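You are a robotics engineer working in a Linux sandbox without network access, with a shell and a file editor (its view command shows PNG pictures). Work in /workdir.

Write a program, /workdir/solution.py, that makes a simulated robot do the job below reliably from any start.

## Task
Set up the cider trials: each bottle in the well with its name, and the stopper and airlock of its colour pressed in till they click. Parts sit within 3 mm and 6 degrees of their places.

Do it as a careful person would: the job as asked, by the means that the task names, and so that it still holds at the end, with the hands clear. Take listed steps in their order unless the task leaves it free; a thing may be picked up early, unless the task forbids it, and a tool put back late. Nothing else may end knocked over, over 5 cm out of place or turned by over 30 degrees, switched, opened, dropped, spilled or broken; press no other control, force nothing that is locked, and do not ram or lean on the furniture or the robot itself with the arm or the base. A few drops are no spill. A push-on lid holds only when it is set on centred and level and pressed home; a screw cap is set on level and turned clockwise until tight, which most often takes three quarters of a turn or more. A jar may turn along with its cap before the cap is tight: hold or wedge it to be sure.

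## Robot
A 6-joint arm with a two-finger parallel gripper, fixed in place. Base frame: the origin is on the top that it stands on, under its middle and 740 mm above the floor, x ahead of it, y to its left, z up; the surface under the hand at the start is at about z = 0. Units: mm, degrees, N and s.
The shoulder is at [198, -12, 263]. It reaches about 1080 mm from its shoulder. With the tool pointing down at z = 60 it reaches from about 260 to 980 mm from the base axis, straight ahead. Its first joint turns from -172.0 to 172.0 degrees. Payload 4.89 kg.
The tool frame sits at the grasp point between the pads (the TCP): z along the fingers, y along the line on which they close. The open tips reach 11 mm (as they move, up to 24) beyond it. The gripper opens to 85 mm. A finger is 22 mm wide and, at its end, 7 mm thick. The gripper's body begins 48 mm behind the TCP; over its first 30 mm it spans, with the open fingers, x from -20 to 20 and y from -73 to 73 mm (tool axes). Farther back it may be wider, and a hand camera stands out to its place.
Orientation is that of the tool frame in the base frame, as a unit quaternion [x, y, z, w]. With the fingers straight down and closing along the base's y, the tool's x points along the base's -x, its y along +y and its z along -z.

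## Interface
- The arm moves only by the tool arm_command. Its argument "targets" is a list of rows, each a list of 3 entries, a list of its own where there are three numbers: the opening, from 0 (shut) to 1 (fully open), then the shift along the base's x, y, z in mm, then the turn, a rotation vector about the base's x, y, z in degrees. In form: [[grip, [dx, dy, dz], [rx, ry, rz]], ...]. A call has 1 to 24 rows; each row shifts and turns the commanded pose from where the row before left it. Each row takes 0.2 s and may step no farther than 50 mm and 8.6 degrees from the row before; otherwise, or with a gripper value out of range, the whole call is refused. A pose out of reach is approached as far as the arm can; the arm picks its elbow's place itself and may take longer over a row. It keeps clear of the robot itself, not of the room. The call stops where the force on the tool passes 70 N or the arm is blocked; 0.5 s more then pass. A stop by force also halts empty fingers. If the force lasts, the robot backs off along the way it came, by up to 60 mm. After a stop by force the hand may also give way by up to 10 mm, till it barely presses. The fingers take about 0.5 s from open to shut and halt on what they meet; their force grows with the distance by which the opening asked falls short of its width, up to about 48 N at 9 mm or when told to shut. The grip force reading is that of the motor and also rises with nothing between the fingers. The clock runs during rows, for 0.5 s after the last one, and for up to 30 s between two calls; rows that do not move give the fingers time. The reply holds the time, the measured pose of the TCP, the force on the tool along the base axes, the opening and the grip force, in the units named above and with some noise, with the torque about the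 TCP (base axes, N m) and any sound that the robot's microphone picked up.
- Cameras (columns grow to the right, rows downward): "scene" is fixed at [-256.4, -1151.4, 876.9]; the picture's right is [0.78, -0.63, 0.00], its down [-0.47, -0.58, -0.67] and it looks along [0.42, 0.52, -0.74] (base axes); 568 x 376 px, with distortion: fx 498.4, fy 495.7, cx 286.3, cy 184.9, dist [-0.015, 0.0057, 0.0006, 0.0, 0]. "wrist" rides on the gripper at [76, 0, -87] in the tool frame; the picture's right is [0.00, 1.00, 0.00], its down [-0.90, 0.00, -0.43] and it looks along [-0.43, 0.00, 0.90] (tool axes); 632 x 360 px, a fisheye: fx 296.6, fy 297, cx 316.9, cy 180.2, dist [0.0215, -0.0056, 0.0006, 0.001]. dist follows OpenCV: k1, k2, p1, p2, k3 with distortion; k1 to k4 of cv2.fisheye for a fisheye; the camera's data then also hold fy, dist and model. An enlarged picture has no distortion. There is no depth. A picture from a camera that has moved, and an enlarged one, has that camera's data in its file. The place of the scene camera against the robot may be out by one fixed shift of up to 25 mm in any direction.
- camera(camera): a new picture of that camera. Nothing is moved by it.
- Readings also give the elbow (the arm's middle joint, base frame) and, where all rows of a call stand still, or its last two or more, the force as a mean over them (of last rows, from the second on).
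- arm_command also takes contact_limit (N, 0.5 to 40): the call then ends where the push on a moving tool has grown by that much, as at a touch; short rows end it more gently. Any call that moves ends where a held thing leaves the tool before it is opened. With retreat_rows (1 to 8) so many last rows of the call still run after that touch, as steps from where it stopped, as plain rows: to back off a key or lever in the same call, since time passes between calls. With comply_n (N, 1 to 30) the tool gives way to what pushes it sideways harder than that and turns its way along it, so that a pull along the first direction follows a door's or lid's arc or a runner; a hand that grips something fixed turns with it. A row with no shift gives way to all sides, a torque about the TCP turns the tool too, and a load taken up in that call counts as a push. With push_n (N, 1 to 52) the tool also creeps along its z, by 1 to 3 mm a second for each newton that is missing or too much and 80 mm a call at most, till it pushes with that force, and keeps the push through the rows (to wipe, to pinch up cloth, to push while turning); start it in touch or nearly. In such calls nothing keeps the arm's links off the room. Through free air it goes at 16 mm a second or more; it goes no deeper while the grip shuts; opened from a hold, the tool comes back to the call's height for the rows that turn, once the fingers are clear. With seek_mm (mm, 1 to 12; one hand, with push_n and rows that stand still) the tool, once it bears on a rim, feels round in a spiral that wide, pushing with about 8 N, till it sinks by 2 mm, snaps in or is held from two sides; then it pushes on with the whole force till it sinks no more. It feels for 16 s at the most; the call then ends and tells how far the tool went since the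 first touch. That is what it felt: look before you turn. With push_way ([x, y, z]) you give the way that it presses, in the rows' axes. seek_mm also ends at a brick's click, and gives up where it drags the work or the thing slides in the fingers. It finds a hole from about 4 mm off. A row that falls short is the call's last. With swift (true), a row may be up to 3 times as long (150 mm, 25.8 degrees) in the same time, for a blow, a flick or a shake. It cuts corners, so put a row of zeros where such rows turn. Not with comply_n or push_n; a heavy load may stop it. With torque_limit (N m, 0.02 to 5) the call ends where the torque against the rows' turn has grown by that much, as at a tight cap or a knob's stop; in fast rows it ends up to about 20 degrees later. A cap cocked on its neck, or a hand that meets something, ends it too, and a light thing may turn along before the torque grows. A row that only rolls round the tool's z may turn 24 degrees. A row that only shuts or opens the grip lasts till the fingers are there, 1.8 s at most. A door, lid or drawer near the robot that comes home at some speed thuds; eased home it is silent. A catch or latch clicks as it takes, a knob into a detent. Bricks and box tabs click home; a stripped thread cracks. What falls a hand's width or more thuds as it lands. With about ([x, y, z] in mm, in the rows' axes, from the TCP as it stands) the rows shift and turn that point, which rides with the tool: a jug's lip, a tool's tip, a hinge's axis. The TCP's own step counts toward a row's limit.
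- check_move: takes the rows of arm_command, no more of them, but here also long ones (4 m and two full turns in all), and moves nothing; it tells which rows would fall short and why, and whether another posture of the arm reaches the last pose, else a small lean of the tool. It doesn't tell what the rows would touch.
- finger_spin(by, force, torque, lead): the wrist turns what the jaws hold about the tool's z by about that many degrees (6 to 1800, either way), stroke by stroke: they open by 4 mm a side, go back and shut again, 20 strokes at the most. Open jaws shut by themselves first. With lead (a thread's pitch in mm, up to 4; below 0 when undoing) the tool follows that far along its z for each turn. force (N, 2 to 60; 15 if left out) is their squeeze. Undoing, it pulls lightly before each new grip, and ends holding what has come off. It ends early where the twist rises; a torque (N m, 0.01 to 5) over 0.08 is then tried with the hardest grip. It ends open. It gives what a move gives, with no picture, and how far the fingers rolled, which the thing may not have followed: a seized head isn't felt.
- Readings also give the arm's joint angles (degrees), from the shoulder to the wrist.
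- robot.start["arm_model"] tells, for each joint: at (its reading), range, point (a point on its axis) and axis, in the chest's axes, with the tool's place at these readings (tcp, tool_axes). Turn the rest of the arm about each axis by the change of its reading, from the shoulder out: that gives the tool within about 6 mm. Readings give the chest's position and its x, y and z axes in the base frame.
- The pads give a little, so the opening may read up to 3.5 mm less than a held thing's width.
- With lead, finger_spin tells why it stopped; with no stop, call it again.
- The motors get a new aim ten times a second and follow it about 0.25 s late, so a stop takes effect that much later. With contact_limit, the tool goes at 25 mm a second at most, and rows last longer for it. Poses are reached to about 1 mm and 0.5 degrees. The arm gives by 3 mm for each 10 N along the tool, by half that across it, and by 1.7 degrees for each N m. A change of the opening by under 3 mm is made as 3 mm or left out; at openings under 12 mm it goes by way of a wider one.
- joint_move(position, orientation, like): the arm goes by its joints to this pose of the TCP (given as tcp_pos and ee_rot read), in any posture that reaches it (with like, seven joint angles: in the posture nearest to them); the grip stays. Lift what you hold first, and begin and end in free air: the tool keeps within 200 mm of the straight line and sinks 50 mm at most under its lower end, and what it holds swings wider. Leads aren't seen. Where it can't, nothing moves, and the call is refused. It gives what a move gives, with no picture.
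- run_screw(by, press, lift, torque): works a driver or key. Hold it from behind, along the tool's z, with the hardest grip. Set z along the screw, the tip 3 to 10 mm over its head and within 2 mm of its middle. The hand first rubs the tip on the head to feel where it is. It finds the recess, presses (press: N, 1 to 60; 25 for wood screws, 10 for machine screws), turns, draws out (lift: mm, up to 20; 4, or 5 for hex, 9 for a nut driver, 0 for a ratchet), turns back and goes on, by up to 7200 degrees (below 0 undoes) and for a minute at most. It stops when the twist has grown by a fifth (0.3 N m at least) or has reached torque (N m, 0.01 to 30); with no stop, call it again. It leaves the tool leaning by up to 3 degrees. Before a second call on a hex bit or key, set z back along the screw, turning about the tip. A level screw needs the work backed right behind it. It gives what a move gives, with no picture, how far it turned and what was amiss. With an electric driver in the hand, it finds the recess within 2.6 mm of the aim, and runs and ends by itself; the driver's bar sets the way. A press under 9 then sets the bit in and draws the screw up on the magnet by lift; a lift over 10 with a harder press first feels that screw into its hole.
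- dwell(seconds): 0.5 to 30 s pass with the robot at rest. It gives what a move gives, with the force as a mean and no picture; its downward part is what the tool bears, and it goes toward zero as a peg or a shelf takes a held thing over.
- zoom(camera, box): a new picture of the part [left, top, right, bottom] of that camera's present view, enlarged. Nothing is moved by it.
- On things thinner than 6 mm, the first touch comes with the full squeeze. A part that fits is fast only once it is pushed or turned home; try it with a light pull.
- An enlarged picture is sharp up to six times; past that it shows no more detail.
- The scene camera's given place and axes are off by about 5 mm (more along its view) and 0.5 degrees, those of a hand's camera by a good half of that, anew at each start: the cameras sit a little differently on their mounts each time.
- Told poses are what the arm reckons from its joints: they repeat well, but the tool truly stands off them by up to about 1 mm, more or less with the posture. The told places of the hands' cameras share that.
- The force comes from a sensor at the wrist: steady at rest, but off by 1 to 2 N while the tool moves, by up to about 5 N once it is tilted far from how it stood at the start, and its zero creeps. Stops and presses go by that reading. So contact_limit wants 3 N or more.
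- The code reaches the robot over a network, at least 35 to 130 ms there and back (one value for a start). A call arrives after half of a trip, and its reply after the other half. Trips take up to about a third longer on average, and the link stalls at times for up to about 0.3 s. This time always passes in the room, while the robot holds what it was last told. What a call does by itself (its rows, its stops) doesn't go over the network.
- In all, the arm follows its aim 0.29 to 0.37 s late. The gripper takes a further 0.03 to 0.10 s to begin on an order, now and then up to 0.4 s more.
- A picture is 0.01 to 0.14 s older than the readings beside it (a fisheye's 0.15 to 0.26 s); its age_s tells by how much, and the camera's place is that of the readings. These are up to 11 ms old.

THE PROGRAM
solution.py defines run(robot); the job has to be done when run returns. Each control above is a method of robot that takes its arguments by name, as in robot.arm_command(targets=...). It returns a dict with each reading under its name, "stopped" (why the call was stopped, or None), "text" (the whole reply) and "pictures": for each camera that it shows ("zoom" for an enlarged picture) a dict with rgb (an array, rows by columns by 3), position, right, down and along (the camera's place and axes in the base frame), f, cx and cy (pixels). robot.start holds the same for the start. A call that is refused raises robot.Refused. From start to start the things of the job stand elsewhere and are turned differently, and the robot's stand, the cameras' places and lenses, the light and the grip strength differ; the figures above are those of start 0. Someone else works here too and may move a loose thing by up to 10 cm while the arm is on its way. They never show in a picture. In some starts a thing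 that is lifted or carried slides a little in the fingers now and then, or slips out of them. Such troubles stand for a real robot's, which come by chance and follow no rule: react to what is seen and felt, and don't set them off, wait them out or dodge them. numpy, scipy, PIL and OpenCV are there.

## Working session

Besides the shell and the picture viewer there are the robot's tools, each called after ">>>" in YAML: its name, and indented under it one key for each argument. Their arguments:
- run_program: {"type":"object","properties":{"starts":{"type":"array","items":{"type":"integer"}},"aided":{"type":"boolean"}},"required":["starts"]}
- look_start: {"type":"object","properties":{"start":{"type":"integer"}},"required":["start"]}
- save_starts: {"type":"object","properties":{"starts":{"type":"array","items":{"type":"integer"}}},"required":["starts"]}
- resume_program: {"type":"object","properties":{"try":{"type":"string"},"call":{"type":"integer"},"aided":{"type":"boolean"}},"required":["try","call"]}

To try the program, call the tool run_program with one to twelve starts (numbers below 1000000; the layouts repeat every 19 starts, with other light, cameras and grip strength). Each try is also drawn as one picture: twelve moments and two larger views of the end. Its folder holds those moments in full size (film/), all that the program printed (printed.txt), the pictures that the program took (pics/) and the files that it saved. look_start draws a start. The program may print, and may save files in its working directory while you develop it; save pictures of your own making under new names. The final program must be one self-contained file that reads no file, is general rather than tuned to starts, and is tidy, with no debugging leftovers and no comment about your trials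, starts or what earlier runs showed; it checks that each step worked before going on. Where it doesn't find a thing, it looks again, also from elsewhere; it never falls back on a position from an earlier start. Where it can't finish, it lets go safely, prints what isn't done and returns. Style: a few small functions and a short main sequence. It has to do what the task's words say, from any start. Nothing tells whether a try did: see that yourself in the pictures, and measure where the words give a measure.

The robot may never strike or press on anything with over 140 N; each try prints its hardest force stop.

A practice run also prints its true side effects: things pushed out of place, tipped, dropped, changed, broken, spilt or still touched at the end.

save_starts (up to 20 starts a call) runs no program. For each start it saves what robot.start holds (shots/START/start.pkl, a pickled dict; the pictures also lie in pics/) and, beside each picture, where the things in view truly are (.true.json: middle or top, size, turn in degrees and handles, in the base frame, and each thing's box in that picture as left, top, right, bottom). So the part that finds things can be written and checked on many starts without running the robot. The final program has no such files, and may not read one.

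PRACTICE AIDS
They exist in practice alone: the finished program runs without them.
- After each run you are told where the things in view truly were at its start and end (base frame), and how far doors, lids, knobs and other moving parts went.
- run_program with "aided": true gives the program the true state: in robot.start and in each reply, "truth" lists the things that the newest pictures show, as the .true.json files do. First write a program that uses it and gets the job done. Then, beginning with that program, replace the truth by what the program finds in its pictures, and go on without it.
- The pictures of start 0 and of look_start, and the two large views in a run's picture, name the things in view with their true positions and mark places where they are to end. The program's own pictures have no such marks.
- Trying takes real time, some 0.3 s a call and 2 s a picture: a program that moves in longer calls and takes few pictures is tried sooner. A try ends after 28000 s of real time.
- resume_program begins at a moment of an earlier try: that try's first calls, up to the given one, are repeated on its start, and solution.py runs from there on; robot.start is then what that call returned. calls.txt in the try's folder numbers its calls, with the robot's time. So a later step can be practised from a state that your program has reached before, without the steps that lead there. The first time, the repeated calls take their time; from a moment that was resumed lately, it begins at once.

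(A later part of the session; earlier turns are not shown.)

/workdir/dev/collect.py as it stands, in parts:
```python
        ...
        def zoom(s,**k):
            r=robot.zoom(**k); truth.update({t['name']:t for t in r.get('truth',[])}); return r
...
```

View /workdir/runs/029_start49/film.png

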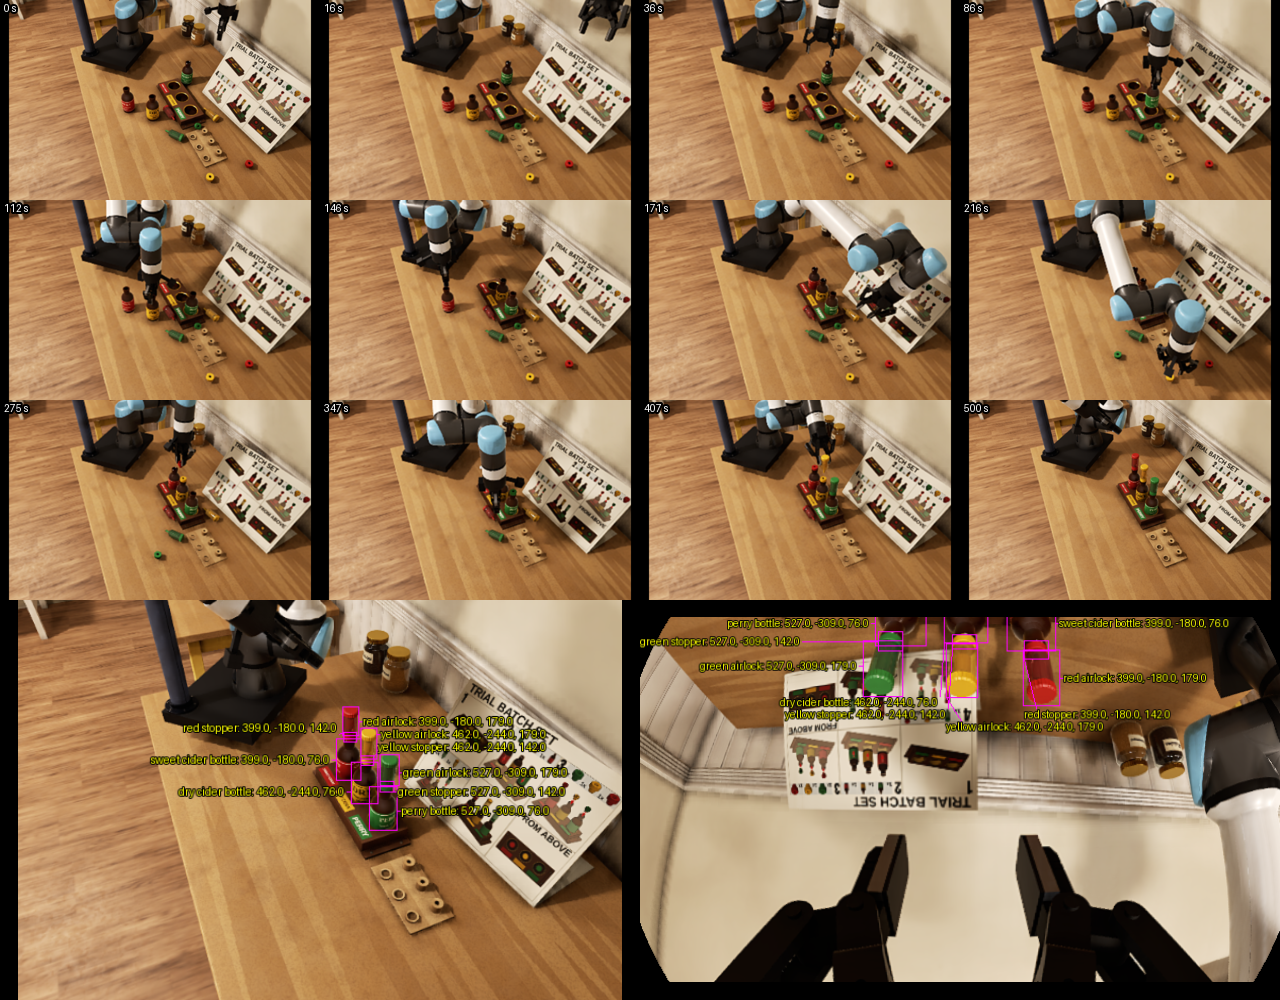

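```bash
cd /workdir && grep -c "pick w" runs/0[12]*/trace.txt | awk -F'[/_:]' '{a[$2]+=$NF} END{for(k in a) print k,a[k]}' | sort; grep -B1 "left the tool" runs/0[12]*/trace.txt | cut -c1-200; echo; sed -n '/^\[2[45][0-9] /,/^\[290 /p' runs/029_start39/trace.txt | cut -c1-190 | head -50
```

```text
014 9
016 70
018 58
019 79
021 6
022 53
028 72
029 119
runs/014_start1/trace.txt-[98 235s]     cmd {'contact_limit': 8.0} [374.4, -687.0, 40.4] F [0.1, 0.1, 0.3] w 44.9 0.2   
runs/014_start1/trace.txt:[99 236s]     cmd {} [374.5, -687.1, 39.9] F [-0.1, 0.2, 0.4] w 25.9 7.0  stopped in row 3: the held thing left the tool 
--
runs/016_start13/trace.txt-[97 201s]     cmd {'contact_limit': 8.0} [253.4, -660.2, 27.4] F [0.4, -0.8, -1.1] w 45.6 0.1   
runs/016_start13/trace.txt:[98 203s]     cmd {} [253.3, -660.1, 27.2] F [0.5, -0.9, -1.3] w 25.7 12.9  stopped in row 3: the held thing left the tool 
runs/016_start13/trace.txt:[99 204s]     cmd {} [253.5, -660.1, 70.6] F [0.2, -0.4, -1.2] w 23.3 0.0  stopped in row 4: the held thing left the tool 
--
runs/016_start13/trace.txt-[135 268s]     cmd {'contact_limit': 8.0} [305.6, -677.2, 40.7] F [-0.1, -0.2, 0.5] w 44.9 0.1   
runs/016_start13/trace.txt:[136 270s]     cmd {} [305.9, -677.2, 40.1] F [-0.3, -0.5, 0.8] w 25.7 8.7  stopped in row 3: the held thing left the tool 
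--
runs/016_start13/trace.txt-[193 372s]     cmd {'contact_limit': 8.0} [21.6, -558.9, 34.2] F [0.4, -0.4, 0.6] w 44.9 0.0   
runs/016_start13/trace.txt:[194 374s]     cmd {} [21.7, -558.7, 34.6] F [0.1, -0.2, 0.5] w 25.9 8.8  stopped in row 3: the held thing left the tool 
--
runs/016_start16/trace.txt-[115 256s]     cmd {'contact_limit': 8.0} [532.1, -103.9, 41.4] F [0.7, -0.2, 0.9] w 44.8 0.0   
runs/016_start16/trace.txt:[116 257s]     cmd {} [532.2, -103.8, 41.9] F [0.4, -0.4, 0.5] w 25.2 6.3  stopped in row 3: the held thing left the tool 
--
runs/016_start2/trace.txt-[80 187s] pick w29.1 g42.2 F[-0.4  0.  -3.6] 
runs/016_start2/trace.txt:[81 189s]     cmd {} [340.8, -205.5, 319.1] F [0.0, 0.0, 0.0] w 0.0 31.6  stopped in row 4: the held thing left the tool 
--
runs/016_start2/trace.txt-[146 322s]     cmd {'contact_limit': 8.0} [47.1, -703.7, 40.5] F [-0.8, 0.2, 0.5] w 44.8 0.0   
runs/016_start2/trace.txt:[147 324s]     cmd {} [47.0, -703.7, 40.1] F [-0.5, -0.2, 0.9] w 25.0 5.9  stopped in row 3: the held thing left the tool 
--
runs/016_start2/trace.txt-[176 365s]     cmd {'contact_limit': 8.0} [111.5, -474.1, 41.2] F [-0.5, -0.2, 0.4] w 44.8 0.0   
runs/016_start2/trace.txt:[177 366s]     cmd {} [111.4, -474.0, 41.0] F [-0.7, 0.2, 0.5] w 25.3 11.3  stopped in row 3: the held thing left the tool 
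runs/016_start2/trace.txt:[178 368s]     cmd {} [111.5, -473.8, 81.6] F [-0.8, 0.6, 0.1] w 23.7 0.1  stopped in row 3: the held thing left the tool 
--
runs/016_start2/trace.txt-[189 389s]     cmd {'contact_limit': 8.0} [368.2, -471.6, 40.6] F [-1.0, 0.5, 0.7] w 44.5 0.1   
runs/016_start2/trace.txt:[190 390s]     cmd {} [368.2, -471.6, 40.8] F [-0.9, 0.0, 0.3] w 25.6 6.5  stopped in row 3: the held thing left the tool 
--
runs/016_start2/trace.txt-[221 445s]     cmd {'contact_limit': 8.0} [111.6, -475.7, 40.3] F [-0.7, 0.5, 0.2] w 44.8 0.0   
runs/016_start2/trace.txt:[222 446s]     cmd {} [111.6, -475.7, 40.3] F [-0.8, 0.2, 0.2] w 25.3 5.3  stopped in row 3: the held thing left the tool 
--
runs/016_start3/trace.txt-[213 426s]     cmd {'contact_limit': 8.0} [383.9, -462.5, 36.2] F [-0.8, 0.1, 0.6] w 44.4 0.0   
runs/016_start3/trace.txt:[214 428s]     cmd {} [384.0, -462.4, 36.2] F [-1.0, -0.5, 1.0] w 25.7 6.5  stopped in row 3: the held thing left the tool 
--
runs/016_start4/trace.txt-[110 247s]     cmd {'contact_limit': 8.0} [112.5, -512.2, 40.6] F [0.4, 0.3, -0.3] w 45.5 0.0   
runs/016_start4/trace.txt:[111 249s]     cmd {} [112.3, -512.2, 41.1] F [0.3, 0.1, 0.3] w 25.5 7.2  stopped in row 3: the held thing left the tool 
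--
runs/016_start4/trace.txt-[140 294s]     cmd {'contact_limit': 8.0} [97.3, -865.6, 42.1] F [-0.2, 0.3, -0.2] w 44.8 0.0   
runs/016_start4/trace.txt:[141 296s]     cmd {} [97.3, -865.8, 41.5] F [0.5, 0.3, 0.2] w 25.2 10.6  stopped in row 3: the held thing left the tool 
runs/016_start4/trace.txt:[142 297s]     cmd {} [97.5, -865.4, 82.2] F [0.2, 0.0, -0.3] w 23.7 0.1  stopped in row 3: the held thing left the tool 
--
runs/016_start4/trace.txt-[154 318s]     cmd {'contact_limit': 8.0} [316.7, -529.8, 41.1] F [0.4, 0.4, 0.4] w 44.8 0.0   
runs/016_start4/trace.txt:[155 320s]     cmd {} [316.8, -529.8, 41.5] F [0.4, 0.5, 0.1] w 25.2 6.7  stopped in row 3: the held thing left the tool 
--
runs/016_start4/trace.txt-[213 416s]     cmd {'contact_limit': 8.0} [52.7, -573.7, 31.1] F [1.3, 0.0, -0.4] w 44.8 0.0   
runs/016_start4/trace.txt:[214 418s]     cmd {} [52.9, -573.5, 31.4] F [1.3, -0.2, -0.9] w 25.5 5.3  stopped in row 3: the held thing left the tool 
--
runs/016_start4/trace.txt-[255 481s]     cmd {'contact_limit': 8.0} [52.5, -575.3, 32.5] F [-0.5, 0.3, 0.3] w 44.0 0.1   
runs/016_start4/trace.txt:[256 483s]     cmd {} [52.6, -575.4, 32.0] F [-0.2, 0.0, 0.5] w 25.9 5.7  stopped in row 3: the held thing left the tool 
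--
runs/019_start1/trace.txt-[96 196s]     cmd {'contact_limit': 8.0} [373.8, -687.3, 40.3] F [0.4, 0.1, 0.7] w 44.4 0.1   
runs/019_start1/trace.txt:[97 198s]     cmd {} [373.9, -687.3, 40.4] F [0.2, 0.2, 0.3] w 24.8 10.8  stopped in row 3: the held thing left the tool 
--
runs/019_start1/trace.txt-[126 244s]     cmd {'contact_limit': 8.0} [190.7, -917.8, 41.7] F [0.3, 0.3, 0.8] w 44.4 0.0   
runs/019_start1/trace.txt:[127 246s]     cmd {} [191.0, -918.3, 41.9] F [0.2, 0.2, 0.6] w 24.8 13.4  stopped in row 3: the held thing left the tool 
runs/019_start1/trace.txt:[128 247s]     cmd {} [190.9, -918.2, 86.2] F [0.4, -0.4, 0.1] w 22.8 0.0  stopped in row 4: the held thing left the tool 
--
runs/019_start1/trace.txt-[138 265s]     cmd {'contact_limit': 8.0} [220.2, -668.1, 40.2] F [0.2, 0.4, 0.5] w 44.9 0.1   
runs/019_start1/trace.txt:[139 266s]     cmd {} [220.2, -667.9, 39.5] F [0.0, 0.5, 0.7] w 24.0 13.1  stopped in row 3: the held thing left the tool 
--
runs/019_start1/trace.txt-[168 327s]     cmd {'contact_limit': 8.0} [203.2, -894.7, 33.5] F [1.0, -0.2, 2.6] w 44.9 0.0   
runs/019_start1/trace.txt:[169 329s]     cmd {} [203.1, -894.7, 33.0] F [1.3, 0.0, 2.6] w 24.4 14.6  stopped in row 3: the held thing left the tool 
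--
runs/019_start1/trace.txt-[187 361s]     cmd {'contact_limit': 8.0} [52.1, -680.4, 40.3] F [0.0, 0.2, 0.2] w 44.4 0.0   
runs/019_start1/trace.txt:[188 363s]     cmd {} [52.0, -680.4, 40.7] F [0.3, 0.2, 0.1] w 24.4 9.4  stopped in row 3: the held thing left the tool 
--
runs/019_start12/trace.txt-[214 346s] pick w31.6 g43.9 F[-1.2 -0.1  0.1] 
runs/019_start12/trace.txt:[215 350s]     cmd {} [-83.6, -733.7, 228.6] F [0.2, 0.9, -0.9] w 20.4 0.0 thud stopped in row 15: the held thing left the tool 
--
runs/019_start14/trace.txt-[109 229s]     cmd {'contact_limit': 8.0} [706.5, -629.5, 39.8] F [-0.1, 0.5, 1.0] w 44.7 0.2   
runs/019_start14/trace.txt:[110 231s]     cmd {} [706.5, -629.5, 40.0] F [0.3, 0.3, 0.8] w 24.4 16.7  stopped in row 3: the held thing left the tool 
--
runs/019_start14/trace.txt-[130 264s]     cmd {'contact_limit': 8.0} [671.7, -402.8, 39.6] F [0.2, 0.2, 0.8] w 44.4 0.0   
runs/019_start14/trace.txt:[131 265s]     cmd {} [671.7, -402.7, 39.6] F [0.3, 0.2, 0.5] w 24.1 9.9  stopped in row 3: the held thing left the tool 
--
runs/019_start14/trace.txt-[156 304s]     cmd {'contact_limit': 8.0} [610.4, -673.1, 39.7] F [0.5, 0.7, 0.8] w 44.4 0.1   
runs/019_start14/trace.txt:[157 306s]     cmd {} [610.4, -673.2, 40.0] F [0.4, 0.4, 0.8] w 24.4 9.9  stopped in row 3: the held thing left the tool 
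--
runs/019_start17/trace.txt-[244 433s] pick w32.0 g34.2 F[ 0.1 -0.5 -0.5] 
runs/019_start17/trace.txt:[245 435s]     cmd {} [676.4, -546.7, 137.7] F [0.6, -0.4, 0.8] w 22.9 0.0  stopped in row 6: the held thing left the tool 
--
runs/022_start13/trace.txt-[146 294s]     cmd {'contact_limit': 8.0} [61.8, -745.5, 39.8] F [-0.4, -0.3, 0.3] w 44.9 0.1   
runs/022_start13/trace.txt:[147 296s]     cmd {} [61.9, -745.4, 39.9] F [-0.3, -0.6, 0.1] w 24.0 14.1  stopped in row 3: the held thing left the tool 
runs/022_start13/trace.txt:[148 297s]     cmd {} [61.8, -745.3, 83.5] F [0.1, -0.2, -0.8] w 22.8 0.0  stopped in row 4: the held thing left the tool 
--
runs/022_start13/trace.txt-[158 315s]     cmd {'contact_limit': 8.0} [306.5, -677.2, 40.4] F [-0.4, -0.1, 0.3] w 44.9 0.1   
runs/022_start13/trace.txt:[159 317s]     cmd {} [306.5, -677.1, 40.1] F [-0.5, -0.3, 0.5] w 25.2 11.3  stopped in row 3: the held thing left the tool 
--
runs/022_start13/trace.txt-[181 354s]     cmd {'contact_limit': 8.0} [387.2, -390.5, 34.4] F [0.2, -0.6, 0.2] w 44.4 0.0   
runs/022_start13/trace.txt:[182 356s]     cmd {} [387.3, -390.6, 34.1] F [0.0, -0.7, 0.6] w 24.5 14.0  stopped in row 3: the held thing left the tool 
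--
runs/022_start13/trace.txt-[259 499s]     cmd {'contact_limit': 8.0} [393.8, -209.7, 39.8] F [0.5, -0.4, 0.1] w 45.6 0.1   
runs/022_start13/trace.txt:[260 501s]     cmd {} [393.9, -209.5, 40.2] F [0.8, -0.5, 0.3] w 24.7 11.2  stopped in row 3: the held thing left the tool 
--
runs/022_start16/trace.txt-[113 257s] pick w28.8 g41.9 F[ 0.4 -0.3 -3.6] 
runs/022_start16/trace.txt:[114 259s]     cmd {} [477.2, -459.0, 252.9] F [0.7, -0.5, 0.5] w 0.0 33.9 thud stopped in row 6: the held thing left the tool 
--
runs/022_start16/trace.txt-[225 482s]     cmd {'contact_limit': 8.0} [542.3, -164.0, 40.6] F [0.5, -0.1, 0.4] w 44.8 0.2   
runs/022_start16/trace.txt:[226 483s]     cmd {} [542.2, -164.1, 39.8] F [0.5, -0.1, 0.6] w 24.8 8.0  stopped in row 3: the held thing left the tool 
--
runs/022_start2/trace.txt-[56 114s]     cmd {'contact_limit': 8.0} [347.4, -393.9, 136.9] F [-0.2, 0.2, 0.5] w 44.5 0.2   
runs/022_start2/trace.txt:[58 117s]     cmd {} [347.4, -393.6, 195.6] F [-0.3, 0.0, 0.1] w 0.0 33.6  stopped in row 5: the held thing left the tool 
--
runs/022_start2/trace.txt-[83 162s]     cmd {'contact_limit': 8.0} [112.4, -399.0, 143.9] F [-0.3, -0.2, 0.5] w 44.8 0.1   
runs/022_start2/trace.txt:[85 165s]     cmd {} [112.4, -398.7, 202.0] F [-0.5, -0.2, -0.1] w 0.0 34.4  stopped in row 5: the held thing left the tool 
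--
runs/022_start2/trace.txt-[369 837s]     cmd {'contact_limit': 8.0} [88.5, -464.6, 35.2] F [-0.6, 0.4, 1.3] w 44.8 0.0   
runs/022_start2/trace.txt:[370 839s]     cmd {} [88.5, -464.6, 35.5] F [-0.8, 0.1, 1.2] w 24.0 13.8  stopped in row 3: the held thing left the tool 
--
runs/022_start2/trace.txt-[389 873s]     cmd {'contact_limit': 8.0} [368.0, -471.2, 40.8] F [-1.0, 0.5, 0.9] w 44.8 0.2   
runs/022_start2/trace.txt:[390 874s]     cmd {} [368.0, -471.2, 40.4] F [-1.1, 0.7, 0.8] w 24.0 8.4  stopped in row 3: the held thing left the tool 
--
runs/022_start2/trace.txt-[410 911s]     cmd {'contact_limit': 8.0} [33.6, -402.4, 40.4] F [-0.5, 0.5, 0.2] w 44.8 0.0   
runs/022_start2/trace.txt:[411 912s]     cmd {} [33.7, -402.6, 40.9] F [-0.7, 0.6, 0.4] w 24.3 7.2  stopped in row 3: the held thing left the tool 
--
runs/022_start2/trace.txt-[435 964s]     cmd {'contact_limit': 8.0} [96.7, -367.7, 33.9] F [-0.8, 0.1, 0.5] w 44.5 0.0   
runs/022_start2/trace.txt:[436 966s]     cmd {} [96.7, -367.7, 33.3] F [-1.1, 0.3, 0.5] w 24.0 11.3  stopped in row 3: the held thing left the tool 
--
runs/022_start2/trace.txt-[456 1002s]     cmd {'contact_limit': 8.0} [348.5, -421.4, 40.5] F [-0.7, 0.4, 1.1] w 44.8 0.1   
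runs/022_start2/trace.txt:[458 1006s]     cmd {} [348.3, -421.4, 84.5] F [-0.4, 0.4, 1.0] w 25.6 0.7  stopped in row 4: the held thing left the tool 
--
runs/022_start4/trace.txt-[173 360s]     cmd {'contact_limit': 8.0} [316.9, -529.4, 41.5] F [0.2, -0.2, 0.7] w 44.8 0.2   
runs/022_start4/trace.txt:[174 362s]     cmd {} [316.9, -529.3, 41.0] F [0.1, 0.1, 0.7] w 24.8 7.3  stopped in row 3: the held thing left the tool 
--
runs/022_start4/trace.txt-[206 426s]     cmd {'contact_limit': 8.0} [113.0, -514.8, 40.3] F [0.7, 0.6, 0.2] w 44.8 0.0   
runs/022_start4/trace.txt:[207 428s]     cmd {} [113.0, -514.7, 40.3] F [0.7, -0.1, 0.3] w 24.4 6.9  stopped in row 3: the held thing left the tool 
--
runs/028_start21/trace.txt-[59 124s]     cmd {'contact_limit': 8.0} [347.5, -392.0, 136.8] F [-0.4, 0.1, 1.1] w 44.5 0.1   
runs/028_start21/trace.txt:[61 127s]     cmd {} [346.6, -392.1, 194.5] F [0.0, 0.0, 0.5] w 23.2 0.1  stopped in row 5: the held thing left the tool 
--
runs/028_start21/trace.txt-[561 1320s] pick w31.5 g20.7 F[-0.3  0.2  0.5] 
runs/028_start21/trace.txt:[562 1322s]     cmd {} [87.1, -557.6, 272.9] F [-0.2, 0.3, 0.9] w 25.5 0.0 thud stopped in row 6: the held thing left the tool 
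--
runs/028_start26/trace.txt-[182 360s]     cmd {'contact_limit': 8.0} [59.1, -677.4, 40.5] F [-0.3, 0.7, 0.5] w 44.9 0.2   
runs/028_start26/trace.txt:[183 362s]     cmd {} [58.6, -677.8, 40.1] F [-0.2, 0.1, 0.6] w 24.5 9.3  stopped in row 3: the held thing left the tool 
--
runs/028_start26/trace.txt-[240 473s]     cmd {'contact_limit': 8.0} [234.6, -477.4, 32.9] F [0.7, 0.0, -0.8] w 36.7 0.1   
runs/028_start26/trace.txt:[241 475s]     cmd {} [234.6, -477.3, 32.9] F [0.4, 0.0, -0.8] w 26.4 14.7  stopped in row 3: the held thing left the tool 
--
runs/028_start34/trace.txt-[204 398s]     cmd {'contact_limit': 8.0} [474.9, -390.2, 39.8] F [-0.5, 0.3, 0.2] w 44.5 0.0   
runs/028_start34/trace.txt:[206 400s]     cmd {} [474.8, -390.6, 83.7] F [0.2, 0.3, -0.5] w 22.4 0.0  stopped in row 4: the held thing left the tool 
--
runs/028_start34/trace.txt-[307 566s] pick w31.7 g19.7 F[-0.5 -0.1 -0.5] 
runs/028_start34/trace.txt:[308 568s]     cmd {} [157.8, -646.2, 115.8] F [-0.9, -0.5, 0.8] w 25.5 0.0 thud stopped in row 7: the held thing left the tool 
--
runs/028_start34/trace.txt-[382 724s] pick w32.0 g21.7 F[-0.4 -0.1 -0.5] 
runs/028_start34/trace.txt:[383 726s]     cmd {} [-14.8, -464.1, 209.7] F [-0.1, -0.2, -0.5] w 25.5 0.1  stopped in row 4: the held thing left the tool 
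--
runs/029_start39/trace.txt-[282 536s] pick w31.8 g31.9 F[ 0.9  1.  -0.3] 
runs/029_start39/trace.txt:[283 539s]     cmd {} [66.3, -680.0, 290.9] F [0.0, 0.6, 0.0] w 25.5 0.0 thud stopped in row 6: the held thing left the tool 
--
runs/029_start40/trace.txt-[274 536s] pick w32.0 g30.8 F[ 0.   0.1 -1.8] 
runs/029_start40/trace.txt:[275 537s]     cmd {} [293.8, -585.5, 281.3] F [0.0, 0.0, -1.4] w 25.3 0.1 thud stopped in row 6: the held thing left the tool 
--
runs/029_start41/trace.txt-[94 197s]     cmd {'contact_limit': 8.0} [563.9, -479.2, 34.4] F [0.0, 1.2, 0.3] w 44.9 0.1   
runs/029_start41/trace.txt:[95 199s]     cmd {} [563.3, -479.5, 34.6] F [0.0, 1.5, -0.6] w 26.4 7.6  stopped in row 3: the held thing left the tool 
--
runs/029_start41/trace.txt-[115 237s]     cmd {'contact_limit': 8.0} [626.6, -246.9, 41.0] F [0.0, 1.0, 0.7] w 44.9 0.1   
runs/029_start41/trace.txt:[116 239s]     cmd {} [626.5, -246.9, 41.0] F [0.4, 0.9, -0.2] w 24.8 12.5  stopped in row 3: the held thing left the tool 
--
runs/029_start41/trace.txt-[138 278s]     cmd {'contact_limit': 8.0} [733.0, -325.2, 39.8] F [0.2, 0.9, 0.7] w 44.6 0.2   
runs/029_start41/trace.txt:[139 281s]     cmd {} [733.1, -325.1, 39.7] F [0.6, 1.9, 1.0] w 24.4 8.8  stopped in row 3: the held thing left the tool 
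--
runs/029_start42/trace.txt-[33 78s]     cmd {'contact_limit': 8.0} [206.7, -317.0, 137.3] F [0.2, 0.6, 0.6] w 45.1 0.1   
runs/029_start42/trace.txt:[35 80s]     cmd {} [207.1, -316.6, 195.5] F [0.2, 0.5, -0.5] w 22.1 0.1  stopped in row 5: the held thing left the tool 
--
runs/029_start44/trace.txt-[120 243s]     cmd {'contact_limit': 8.0} [340.2, -711.2, 40.5] F [0.4, 0.9, 0.6] w 44.8 0.0   
runs/029_start44/trace.txt:[121 245s]     cmd {} [340.2, -711.2, 40.0] F [0.5, 1.1, 1.0] w 24.8 8.6  stopped in row 3: the held thing left the tool 
--
runs/029_start48/trace.txt-[99 197s]     cmd {'contact_limit': 8.0} [22.9, -425.8, 39.7] F [-0.4, 0.6, -0.5] w 44.9 0.1   
runs/029_start48/trace.txt:[100 199s]     cmd {} [23.3, -426.0, 40.1] F [-0.4, 0.7, -0.4] w 24.6 8.3  stopped in row 3: the held thing left the tool 
--
runs/029_start48/trace.txt-[129 266s]     cmd {'contact_limit': 8.0} [-12.1, -558.0, 39.9] F [-0.9, -0.5, 0.4] w 44.5 0.0   
runs/029_start48/trace.txt:[130 267s]     cmd {} [-11.9, -558.1, 40.3] F [-0.5, -0.9, 0.2] w 24.6 6.3  stopped in row 3: the held thing left the tool 
--
runs/029_start48/trace.txt-[152 314s]     cmd {'contact_limit': 8.0} [291.4, -515.7, 39.6] F [-1.1, 1.1, 0.2] w 44.9 0.0   
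runs/029_start48/trace.txt:[153 316s]     cmd {} [291.3, -515.5, 39.1] F [-1.2, 0.3, 0.3] w 24.6 8.3  stopped in row 3: the held thing left the tool 

[243 464s]     cmd {} [238.3, -506.2, 174.7] F [0.1, -0.7, 19.8] w 31.5 40.6 snap  
[246 468s] insert True 
[247 468s] sight_part yellow airlock moved[ 1.5  2.1 -0. ] sup0.80 at[ 256.7 -496.9  178.9] tilt0 
[247 468s] install yellow airlock done=True
 (4.2s)
[252 476s] find_part red airlock 0.89 at[ 363.8 -434.9   16.7] tilt90 
[252 476s] best_transfer red airlock c40 w31+16 phi110 tilt20 
[255 482s] sight_part red airlock moved[ 0.   0.1 -0.2] sup0.85 at[ 363.8 -434.8   16.5] tilt89 
[257 487s]     cmd {'contact_limit': 8.0} [368.1, -442.2, 35.3] F [0.9, 0.7, 0.0] w 47.2 0.0   
[259 490s] pick w31.8 g31.6 F[ 0.3  0.1 -1.4] 
[259 490s] hover TROUBLE there is no free way for the arm
[259 490s] insert TROUBLE there is no free way for the arm
[259 490s] install TROUBLE there is no free way for the arm
[261 501s] hover c10 
[262 501s]   held [ 0.4 -1.3 -0.8 -0.2  1.  -0.6] sup0.81 w31.8 g31.8  at[  76.3 -676.9   65.2] tilt91
[266 506s]     cmd {'contact_limit': 5} [66.6, -680.7, 35.4] F [0.1, 1.0, 1.0] w 31.8 32.0  stopped in row 2: TOUCH 
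[268 510s] put_down  
[268 510s] recover  
[273 516s] find_part red airlock 0.88 at[  74.8 -676.7   16.4] tilt89 
[273 516s] best_transfer red airlock c37 w31+16 phi-110 tilt21 
[277 528s] sight_part red airlock moved[-0.3  0.2 -0.1] sup0.92 at[  74.5 -676.5   16.4] tilt89 
[280 533s]     cmd {'contact_limit': 8.0} [65.9, -676.2, 35.4] F [0.2, 0.9, 0.5] w 46.9 0.0   
[282 536s] pick w31.8 g31.9 F[ 0.9  1.  -0.3] 
[283 539s]     cmd {} [66.3, -680.0, 290.9] F [0.0, 0.6, 0.0] w 25.5 0.0 thud stopped in row 6: the held thing left the tool 
[283 539s] hover TROUBLE the arm was stopped on its way
[283 539s] insert TROUBLE the arm was stopped on its way
[283 539s] install TROUBLE the arm was stopped on its way
[293 552s] find_part red airlock 0.72 at[ -80.  -700.7   17. ] tilt90 
[293 552s] survey  (6.1s)
[293 552s] recover  (6.1s)
[298 562s] find_part red airlock 0.88 at[ -78.7 -699.    16.7] tilt90 
[298 562s] best_transfer red airlock c33 w31+16 phi50 tilt40 
[301 570s] sight_part red airlock moved[0.5 0.3 0.1] sup0.86 at[ -78.3 -698.7   16.8] tilt90 
[303 574s]     cmd {'contact_limit': 8.0} [-59.0, -697.5, 32.2] F [1.2, 1.3, 0.4] w 47.6 0.1   
[305 578s] pick w31.5 g31.5 F[ 0.8  1.4 -1. ] 
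[307 585s] hover c10 
[308 585s]   held [ 1.4  0.8  1.1 -0.   0.3 -0. ] sup0.86 w31.5 g31.5  at[ 255.8 -408.8  226.3] tilt0
[308 585s] measure_seat [ 1.5 -0.3  0. ] sup0.83 
[312 592s]     cmd {'contact_limit': 8.0} [258.2, -393.5, 200.4] F [1.8, 1.6, -2.9] w 31.5 31.6 snap stopped in row 2: TOUCH 
[312 592s] enter True left[0.3 0.4 0.3] F[ 1.8  1.6 -2.9] 
[314 595s] insert True 
[315 595s] sight_part red airlock moved[ 1.2 -1.4  0.4] sup0.78 at[ 256.3 -410.4  179.5] tilt0 
[315 595s] install red airlock done=True
 (4.2s)
[317 600s] sight_part red airlock moved[ 1.7  0.5 -0.3] sup0.54 at[ 256.8 -408.5  178.7] tilt0 
[318 600s] sight_part yellow airlock moved[-0.1  1.   0.1] sup0.74 at[ 255.1 -497.9  179. ] tilt0 
[319 600s] sight_part green airlock moved[ 0.3  0.3 -0.2] sup0.50 at[ 255.6 -588.7  178.6] tilt0 
[319 600s] check_rack 9 
```

```bash
cd /workdir && grep -n -B8 -A14 "no room for the hand" runs/029_start42/trace.txt | cut -c1-190 | head -40; grep -n -B6 -A6 "didn't get hold" runs/029_start40/trace.txt runs/029_start39/trace.txt | cut -c1-190
```

```text
143-[235 443s] sight_part yellow airlock moved[-0.8 -1.7 -0.1] sup0.72 at[ 252.4 -502.1  178.9] tilt0 
144-[235 443s] install yellow airlock done=True
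145- (4.0s)
146-[240 451s] find_part red airlock 0.90 at[ 354.4 -853.    16.3] tilt89 
147-[240 451s] best_transfer red airlock c40 w31+16 phi80 tilt9 
148-[243 458s] sight_part red airlock moved[-0.2  0.4 -0.2] sup0.88 at[ 354.2 -852.7   16.1] tilt90 
149-[247 464s]     cmd {'contact_limit': 8.0} [344.2, -838.4, 33.1] F [0.0, 0.2, 0.4] w 47.7 0.1   
150-[249 468s] pick w32.0 g23.1 F[ 0.1  0.4 -0.7] 
151:[249 468s] hover TROUBLE there is no room for the hand there
152:[249 468s] insert TROUBLE there is no room for the hand there
153:[249 468s] install TROUBLE there is no room for the hand there
154-[251 476s] hover c10 
155-[252 476s]   held [ 2.2 -0.6 -0.6  0.   1.9 -0.1] sup0.86 w32.0 g22.7  at[  72.5 -681.2   65.4] tilt92
156-[254 480s]     cmd {'contact_limit': 5} [93.8, -680.3, 33.6] F [0.2, 0.3, 1.1] w 32.0 22.8  stopped in row 2: TOUCH 
157-[256 483s] put_down  
158-[256 483s] recover  
159-[261 488s] find_part red airlock 0.90 at[  75.4 -677.8   16.3] tilt89 
160-[261 488s] best_transfer red airlock c39 w31+16 phi70 tilt19 
161-[264 496s] sight_part red airlock moved[-0.3 -0.8  0.4] sup0.90 at[  75.  -678.5   16.6] tilt89 
162-[267 501s]     cmd {'contact_limit': 8.0} [88.2, -677.5, 35.5] F [0.1, 0.1, 1.4] w 47.7 0.0   
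163-[269 504s] pick w31.7 g22.6 F[0.2 0.3 0. ] 
164-[271 514s] hover c20 
165-[272 514s]   held [-1.1  0.1  4.1  0.4  0.1 -0.9] sup0.80 w31.7 g22.7  at[ 248.9 -409.9  226.5] tilt1
166-[272 514s] measure_seat [0.8 1.  0. ] sup0.82 
167-[276 522s]     cmd {'contact_limit': 8.0} [275.4, -411.7, 192.9] F [-1.7, -0.4, 1.5] w 31.7 22.5 snap stopped in row 2: TOUCH 
runs/029_start40/trace.txt-64-[109 245s] install green bottle done=True
runs/029_start40/trace.txt-65- (6.4s)
runs/029_start40/trace.txt-66-[114 250s] find_part green stopper 0.91 at[  46.8 -702.    13. ] tilt0 
runs/029_start40/trace.txt-67-[114 250s] best_transfer green stopper c32 w28+16 phi0 tilt0 (3.5s)
runs/029_start40/trace.txt-68-[117 260s] sight_part green stopper moved[ 0.4 -0.1  0.6] sup0.89 at[  47.2 -702.1   13.6] tilt0 
runs/029_start40/trace.txt-69-[119 264s]     cmd {'contact_limit': 8.0} [46.7, -702.1, 40.4] F [0.5, 0.5, 0.1] w 44.5 0.2   
runs/029_start40/trace.txt:70:[122 269s] pick TROUBLE the fingers didn't get hold of it
runs/029_start40/trace.txt:71:[122 269s] install TROUBLE the fingers didn't get hold of it
runs/029_start40/trace.txt-72-[122 269s] recover  
runs/029_start40/trace.txt-73-[127 276s] find_part yellow stopper 0.82 at[ 111.1 -471.3   13. ] tilt0 
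runs/029_start40/trace.txt-74-[127 276s]   has_moved green stopper True 0.0  at[  47.2 -702.1   13.6] tilt0
runs/029_start40/trace.txt-75-[137 291s] find_part red airlock 0.78 at[  81.7 -556.5   16.2] tilt87 
runs/029_start40/trace.txt-76-[137 291s] find_part yellow airlock 0.64 at[ 306.7 -576.    16.5] tilt89 
runs/029_start40/trace.txt-77-[137 291s] find_part green airlock 0.79 at[ 296.1 -680.8   16.5] tilt89 
--
runs/029_start39/trace.txt-52-[81 171s] install red bottle done=True
runs/029_start39/trace.txt-53- (6.2s)
runs/029_start39/trace.txt-54-[86 177s] find_part green stopper 0.91 at[ 376.7 -686.    13. ] tilt0 
runs/029_start39/trace.txt-55-[86 177s] best_transfer green stopper c31 w28+16 phi0 tilt0 
runs/029_start39/trace.txt-56-[89 186s] sight_part green stopper moved[-0.5  1.2  0.5] sup0.89 at[ 376.3 -684.8   13.5] tilt0 
runs/029_start39/trace.txt-57-[91 191s]     cmd {'contact_limit': 8.0} [376.1, -684.8, 39.4] F [0.3, 0.1, 1.0] w 44.8 0.1   
runs/029_start39/trace.txt:58:[94 195s] pick TROUBLE the fingers didn't get hold of it
runs/029_start39/trace.txt:59:[94 195s] install TROUBLE the fingers didn't get hold of it
runs/029_start39/trace.txt-60-[94 195s] recover  
runs/029_start39/trace.txt-61-[99 201s] find_part yellow stopper 0.91 at[ 193.  -920.5   13. ] tilt0 
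runs/029_start39/trace.txt-62-[99 201s]   has_moved green stopper True 0.0  at[ 376.3 -684.8   13.5] tilt0
runs/029_start39/trace.txt-63-[109 219s] find_part red airlock 0.69 at[ 364.2 -434.6   16.1] tilt88 
runs/029_start39/trace.txt-64-[109 219s] find_part yellow airlock 0.77 at[ 135.9 -510.    16.9] tilt90 
runs/029_start39/trace.txt-65-[109 219s] find_part green airlock 0.81 at[ 125.3 -785.3   17.9] tilt91 
```

```bash
cd /workdir && grep -E "green stopper" runs/029_start39/trace.txt runs/029_start40/trace.txt | cut -c1-150 | head -32; ls runs/029_start39 | grep -v -E "^[dv][0-9]" ; sed -n 90,95p runs/029_start39/calls.txt; grep -h "pick w2[2-7]" runs/029*/trace.txt | awk '{print $4,$5}' | sort | tr '\n' ';'
```

```text
runs/029_start39/trace.txt:[21 36s] find_part green stopper 0.80 at[ 376.9 -684.9   13. ] tilt0 
runs/029_start39/trace.txt:[86 177s] find_part green stopper 0.91 at[ 376.7 -686.    13. ] tilt0 
runs/029_start39/trace.txt:[86 177s] best_transfer green stopper c31 w28+16 phi0 tilt0 
runs/029_start39/trace.txt:[89 186s] sight_part green stopper moved[-0.5  1.2  0.5] sup0.89 at[ 376.3 -684.8   13.5] tilt0 
runs/029_start39/trace.txt:[99 201s]   has_moved green stopper True 0.0  at[ 376.3 -684.8   13.5] tilt0
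runs/029_start39/trace.txt:[109 219s] find_part green stopper 0.80 at[ 398.6 -759.6   14.4] tilt91 
runs/029_start39/trace.txt:[154 306s] find_part green stopper 0.87 at[ 398.1 -759.2   14.1] tilt87 
runs/029_start39/trace.txt:[154 306s] best_transfer green stopper c41 w28+16 phi-70 tilt17 ASIDE 
runs/029_start39/trace.txt:[158 317s] sight_part green stopper moved[-1.5 -0.7  0.7] sup0.90 at[ 396.6 -759.9   14.9] tilt88 
runs/029_start39/trace.txt:[169 339s] install green stopper done=False
runs/029_start39/trace.txt:[174 346s] find_part green stopper 0.91 at[  56.6 -678.7   13. ] tilt0 
runs/029_start39/trace.txt:[174 346s] best_transfer green stopper c32 w28+16 phi0 tilt0 (3.8s)
runs/029_start39/trace.txt:[177 354s] sight_part green stopper moved[0.6 0.7 0.7] sup0.89 at[  57.2 -678.    13.7] tilt0 
runs/029_start39/trace.txt:[192 378s] sight_part green stopper moved[-0.3  0.6  1. ] sup0.89 at[ 255.1 -588.4  142.8] tilt0 
runs/029_start39/trace.txt:[192 378s] install green stopper done=True
runs/029_start40/trace.txt:[21 39s] find_part green stopper 0.77 at[  48.1 -702.2   13. ] tilt0 
runs/029_start40/trace.txt:[114 250s] find_part green stopper 0.91 at[  46.8 -702.    13. ] tilt0 
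runs/029_start40/trace.txt:[114 250s] best_transfer green stopper c32 w28+16 phi0 tilt0 (3.5s)
runs/029_start40/trace.txt:[117 260s] sight_part green stopper moved[ 0.4 -0.1  0.6] sup0.89 at[  47.2 -702.1   13.6] tilt0 
runs/029_start40/trace.txt:[127 276s]   has_moved green stopper True 0.0  at[  47.2 -702.1   13.6] tilt0
runs/029_start40/trace.txt:[137 291s] find_part green stopper 0.77 at[  19.2 -633.1   13.5] tilt178 
runs/029_start40/trace.txt:[170 351s]   has_moved green stopper False 0.26  at[  19.2 -633.1   13.5] tilt178
runs/029_start40/trace.txt:[191 385s] find_part green stopper 0.87 at[  19.  -632.8   13.2] tilt179 
runs/029_start40/trace.txt:[191 385s] best_transfer green stopper NONE 
runs/029_start40/trace.txt:[191 385s] best_transfer green stopper NONE 
runs/029_start40/trace.txt:[191 385s] best_transfer green stopper c44 w18+16 phi110 tilt71 ASIDE 
runs/029_start40/trace.txt:[194 397s] sight_part green stopper moved[-1.6 -1.   0.9] sup0.86 at[  17.4 -633.8   14.1] tilt180 
runs/029_start40/trace.txt:[207 421s] install green stopper done=False
runs/029_start40/trace.txt:[212 427s] find_part green stopper 0.88 at[ 344.3 -401.9   14.1] tilt87 
runs/029_start40/trace.txt:[212 427s] best_transfer green stopper NONE 
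runs/029_start40/trace.txt:[212 427s] best_transfer green stopper c48 w28+16 phi-90 tilt9 
runs/029_start40/trace.txt:[215 439s] sight_part green stopper moved[0.4 0.3 0.2] sup0.88 at[ 344.7 -401.6   14.3] tilt88 
calls.txt
film
film.png
pics
printed.txt
solution.py
trace.txt
90 187.5 s arm_command
91 190.6 s arm_command
92 192.1 s arm_command
93 193.6 s arm_command
94 195.1 s arm_command
95 198.2 s arm_command
w24.0 g8.2;w24.2 g6.9;w24.2 g7.8;w24.3 g6.2;w24.3 g6.9;w24.3 g7.2;w24.3 g8.1;w24.4 g5.4;w24.4 g8.0;w24.4 g8.2;w24.4 g9.5;w24.4 g9.6;w24.5 g11.0;w24.5 g5.9;w24.5 g6.3;w24.6 g6.4;w24.8 g10.0;w24.8 g10.9;w24.8 g6.5;w24.8 g6.5;w24.8 g7.1;w24.8 g7.2;w24.8 g7.8;w24.8 g7.8;w24.8 g7.8;w24.8 g7.9;w24.8 g8.1;w24.8 g8.4;w24.8 g8.4;w24.8 g8.5;w24.8 g9.2;w24.8 g9.3;w24.8 g9.4;w24.9 g10.0;w24.9 g8.3;w24.9 g8.4;w25.0 g7.3;w25.2 g10.1;w25.2 g10.1;w25.2 g9.5;
```

```bash
cd /workdir && cat > solution.py <<'EOF'
import numpy as np, cv2
def run(robot):
    def show(r): print({k:r.get(k) for k in ('clock','tcp_pos','ee_rot','gripper_width','grasp_force','contact_force','heard','stopped')},[ (t['centre'],t['tilt']) for t in r.get('truth',[]) if t['name']=='green stopper'])
    show(robot.start)
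    show(robot.zoom(camera='wrist',box=[216,150,416,350]))
    show(robot.arm_command(targets=[[22.4/85,[0,0,0],[0,0,0]]]*3))
    show(robot.zoom(camera='wrist',box=[116,50,516,350]))
EOF
sed -n 84,93p runs/029_start39/calls.txt;  sed -n 116,122p runs/029_start40/calls.txt
```

```text
84 177.0 s arm_command
85 177.1 s zoom
86 177.2 s zoom
87 181.8 s arm_command
88 186.3 s arm_command
89 186.3 s zoom
90 187.5 s arm_command
91 190.6 s arm_command
92 192.1 s arm_command
93 193.6 s arm_command
116 259.8 s arm_command
117 259.9 s zoom
118 261.1 s arm_command
119 264.1 s arm_command
120 266.1 s arm_command
121 267.6 s arm_command
122 269.1 s arm_command
```

>>> resume_program:
  try: "029_start39"
  call: 91
  aided: true

```text
start 39: the program ran to its end; ended at 192 s after 3 calls; force stops 0; side effects: none; picture: runs/030_start39/film.png
truly, at the start (base frame, mm): sweet cider bottle middle [379.0, -359.0, 68.0], turned 102.0 degrees; dry cider bottle middle [426.0, -263.0, 68.0], turned 77.0 degrees; perry bottle middle [138.0, -613.0, 68.0], turned 138.0 degrees; red stopper middle [222.0, -668.0, 13.0], turned -153.0 degrees; red airlock middle [363.0, -436.0, 16.0], turned 116.0 degrees; yellow stopper middle [192.0, -921.0, 13.0], turned 152.0 degrees; yellow airlock middle [135.0, -511.0, 16.0], turned 34.0 degrees; green stopper middle [376.0, -686.0, 13.0], turned 79.0 degrees; green airlock middle [124.0, -786.0, 16.0], turned -135.0 degrees; airlock board middle [235.0, -765.0, 13.0], turned -90.0 degrees
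truly, at the end (base frame, mm): sweet cider bottle middle [256.0, -410.0, 76.0], turned 129.0 degrees; dry cider bottle middle [255.0, -500.0, 76.0], turned 105.0 degrees; perry bottle middle [255.0, -590.0, 76.0], turned -78.0 degrees; red stopper middle [222.0, -668.0, 13.0], turned -153.0 degrees; red airlock middle [363.0, -436.0, 16.0], turned 116.0 degrees; yellow stopper middle [192.0, -921.0, 13.0], turned 152.0 degrees; yellow airlock middle [135.0, -511.0, 16.0], turned 34.0 degrees; green stopper middle [397.0, -760.0, 14.0], turned 150.0 degrees; green airlock middle [124.0, -786.0, 16.0], turned -135.0 degrees; leaflet middle [528.0, -727.0, 133.0], turned -88.0 degrees; airlock board middle [235.0, -765.0, 13.0], turned -90.0 degrees
{'clock': 190.6, 'tcp_pos': [376.1, -684.9, 39.1], 'ee_rot': [0.077, 0.997, 0.004, -0.001], 'gripper_width': 44.8, 'grasp_force': 0.1, 'contact_force': [0.3, 0.1, 1.0], 'heard': None, 'stopped': None} [([397.0, -760.0, 14.0], 90)]
{'clock': None, 'tcp_pos': None, 'ee_rot': None, 'gripper_width': None, 'grasp_force': None, 'contact_force': None, 'heard': None, 'stopped': None} [([397.0, -760.0, 14.0], 90)]
{'clock': 192.2, 'tcp_pos': [376.1, -684.9, 39.1], 'ee_rot': [0.077, 0.997, 0.004, -0.001], 'gripper_width': 22.8, 'grasp_force': 0.1, 'contact_force': [0.4, 0.2, 0.6], 'heard': None, 'stopped': None} [([397.0, -760.0, 14.0], 90)]
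{'clock': None, 'tcp_pos': None, 'ee_rot': None, 'gripper_width': None, 'grasp_force': None, 'contact_force': None, 'heard': None, 'stopped': None} [([397.0, -760.0, 14.0], 90)]
```

```bash
cd /workdir && cat > solution.py <<'EOF'
def run(robot):
    def show(r): print(r.get('clock'),r.get('tcp_pos'),r.get('contact_force'),[ (t['centre'],t['tilt']) for t in r.get('truth',[]) if t['name']=='green stopper'])
    show(robot.start)
    for i in range(11):
        r=robot.arm_command(targets=[[44.4/85,[0,0,-5],[0,0,0]]]); r2=robot.camera(camera='wrist'); r['truth']=r2['truth']; show(r)
EOF
```

```text
(no output)
```

>>> resume_program:
  try: "029_start39"
  call: 90
  aided: true

```text
start 39: the program ran to its end; ended at 198 s after 22 calls; force stops 0; side effects: none; picture: runs/031_start39/film.png
truly, at the start (base frame, mm): sweet cider bottle middle [379.0, -359.0, 68.0], turned 102.0 degrees; dry cider bottle middle [426.0, -263.0, 68.0], turned 77.0 degrees; perry bottle middle [138.0, -613.0, 68.0], turned 138.0 degrees; red stopper middle [222.0, -668.0, 13.0], turned -153.0 degrees; red airlock middle [363.0, -436.0, 16.0], turned 116.0 degrees; yellow stopper middle [192.0, -921.0, 13.0], turned 152.0 degrees; yellow airlock middle [135.0, -511.0, 16.0], turned 34.0 degrees; green stopper middle [376.0, -686.0, 13.0], turned 79.0 degrees; green airlock middle [124.0, -786.0, 16.0], turned -135.0 degrees; airlock board middle [235.0, -765.0, 13.0], turned -90.0 degrees
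truly, at the end (base frame, mm): sweet cider bottle middle [256.0, -410.0, 76.0], turned 129.0 degrees; dry cider bottle middle [255.0, -500.0, 76.0], turned 105.0 degrees; perry bottle middle [255.0, -590.0, 76.0], turned -78.0 degrees; red stopper middle [222.0, -668.0, 13.0], turned -153.0 degrees; red airlock middle [363.0, -436.0, 16.0], turned 116.0 degrees; yellow stopper middle [192.0, -921.0, 13.0], turned 152.0 degrees; yellow airlock middle [135.0, -511.0, 16.0], turned 34.0 degrees; green stopper middle [397.0, -760.0, 14.0], turned 150.0 degrees; green airlock middle [124.0, -786.0, 16.0], turned -135.0 degrees; leaflet middle [528.0, -727.0, 133.0], turned -88.0 degrees; airlock board middle [235.0, -765.0, 13.0], turned -90.0 degrees
187.5 [376.4, -685.1, 94.7] [0.1, -0.3, -0.3] [([376.0, -686.0, 13.0], 0)]
188.4 [376.4, -684.8, 89.9] [-0.3, 0.1, 0.0] [([376.0, -686.0, 13.0], 0)]
189.4 [376.6, -684.9, 84.3] [-0.1, 0.3, -0.4] [([396.0, -758.0, 16.0], 83)]
190.3 [376.6, -685.1, 79.7] [0.5, 0.2, 0.5] [([397.0, -760.0, 14.0], 90)]
191.3 [376.6, -685.1, 74.6] [0.0, 0.6, 0.1] [([397.0, -760.0, 14.0], 90)]
192.2 [376.6, -685.0, 69.8] [-0.1, -0.2, 0.5] [([397.0, -760.0, 14.0], 90)]
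193.2 [376.6, -685.1, 64.5] [-0.2, 0.2, 0.3] [([397.0, -760.0, 14.0], 90)]
194.2 [375.9, -684.8, 59.4] [-0.2, 0.5, 0.0] [([397.0, -760.0, 14.0], 90)]
195.1 [376.5, -685.0, 54.7] [0.2, 0.6, 0.1] [([397.0, -760.0, 14.0], 90)]
196.1 [376.6, -684.9, 49.7] [0.0, 0.6, 0.1] [([397.0, -760.0, 14.0], 90)]
197.0 [376.5, -684.8, 44.6] [0.1, 0.3, 0.4] [([397.0, -760.0, 14.0], 90)]
198.0 [376.4, -685.0, 39.5] [-0.4, 0.5, 0.2] [([397.0, -760.0, 14.0], 90)]
```

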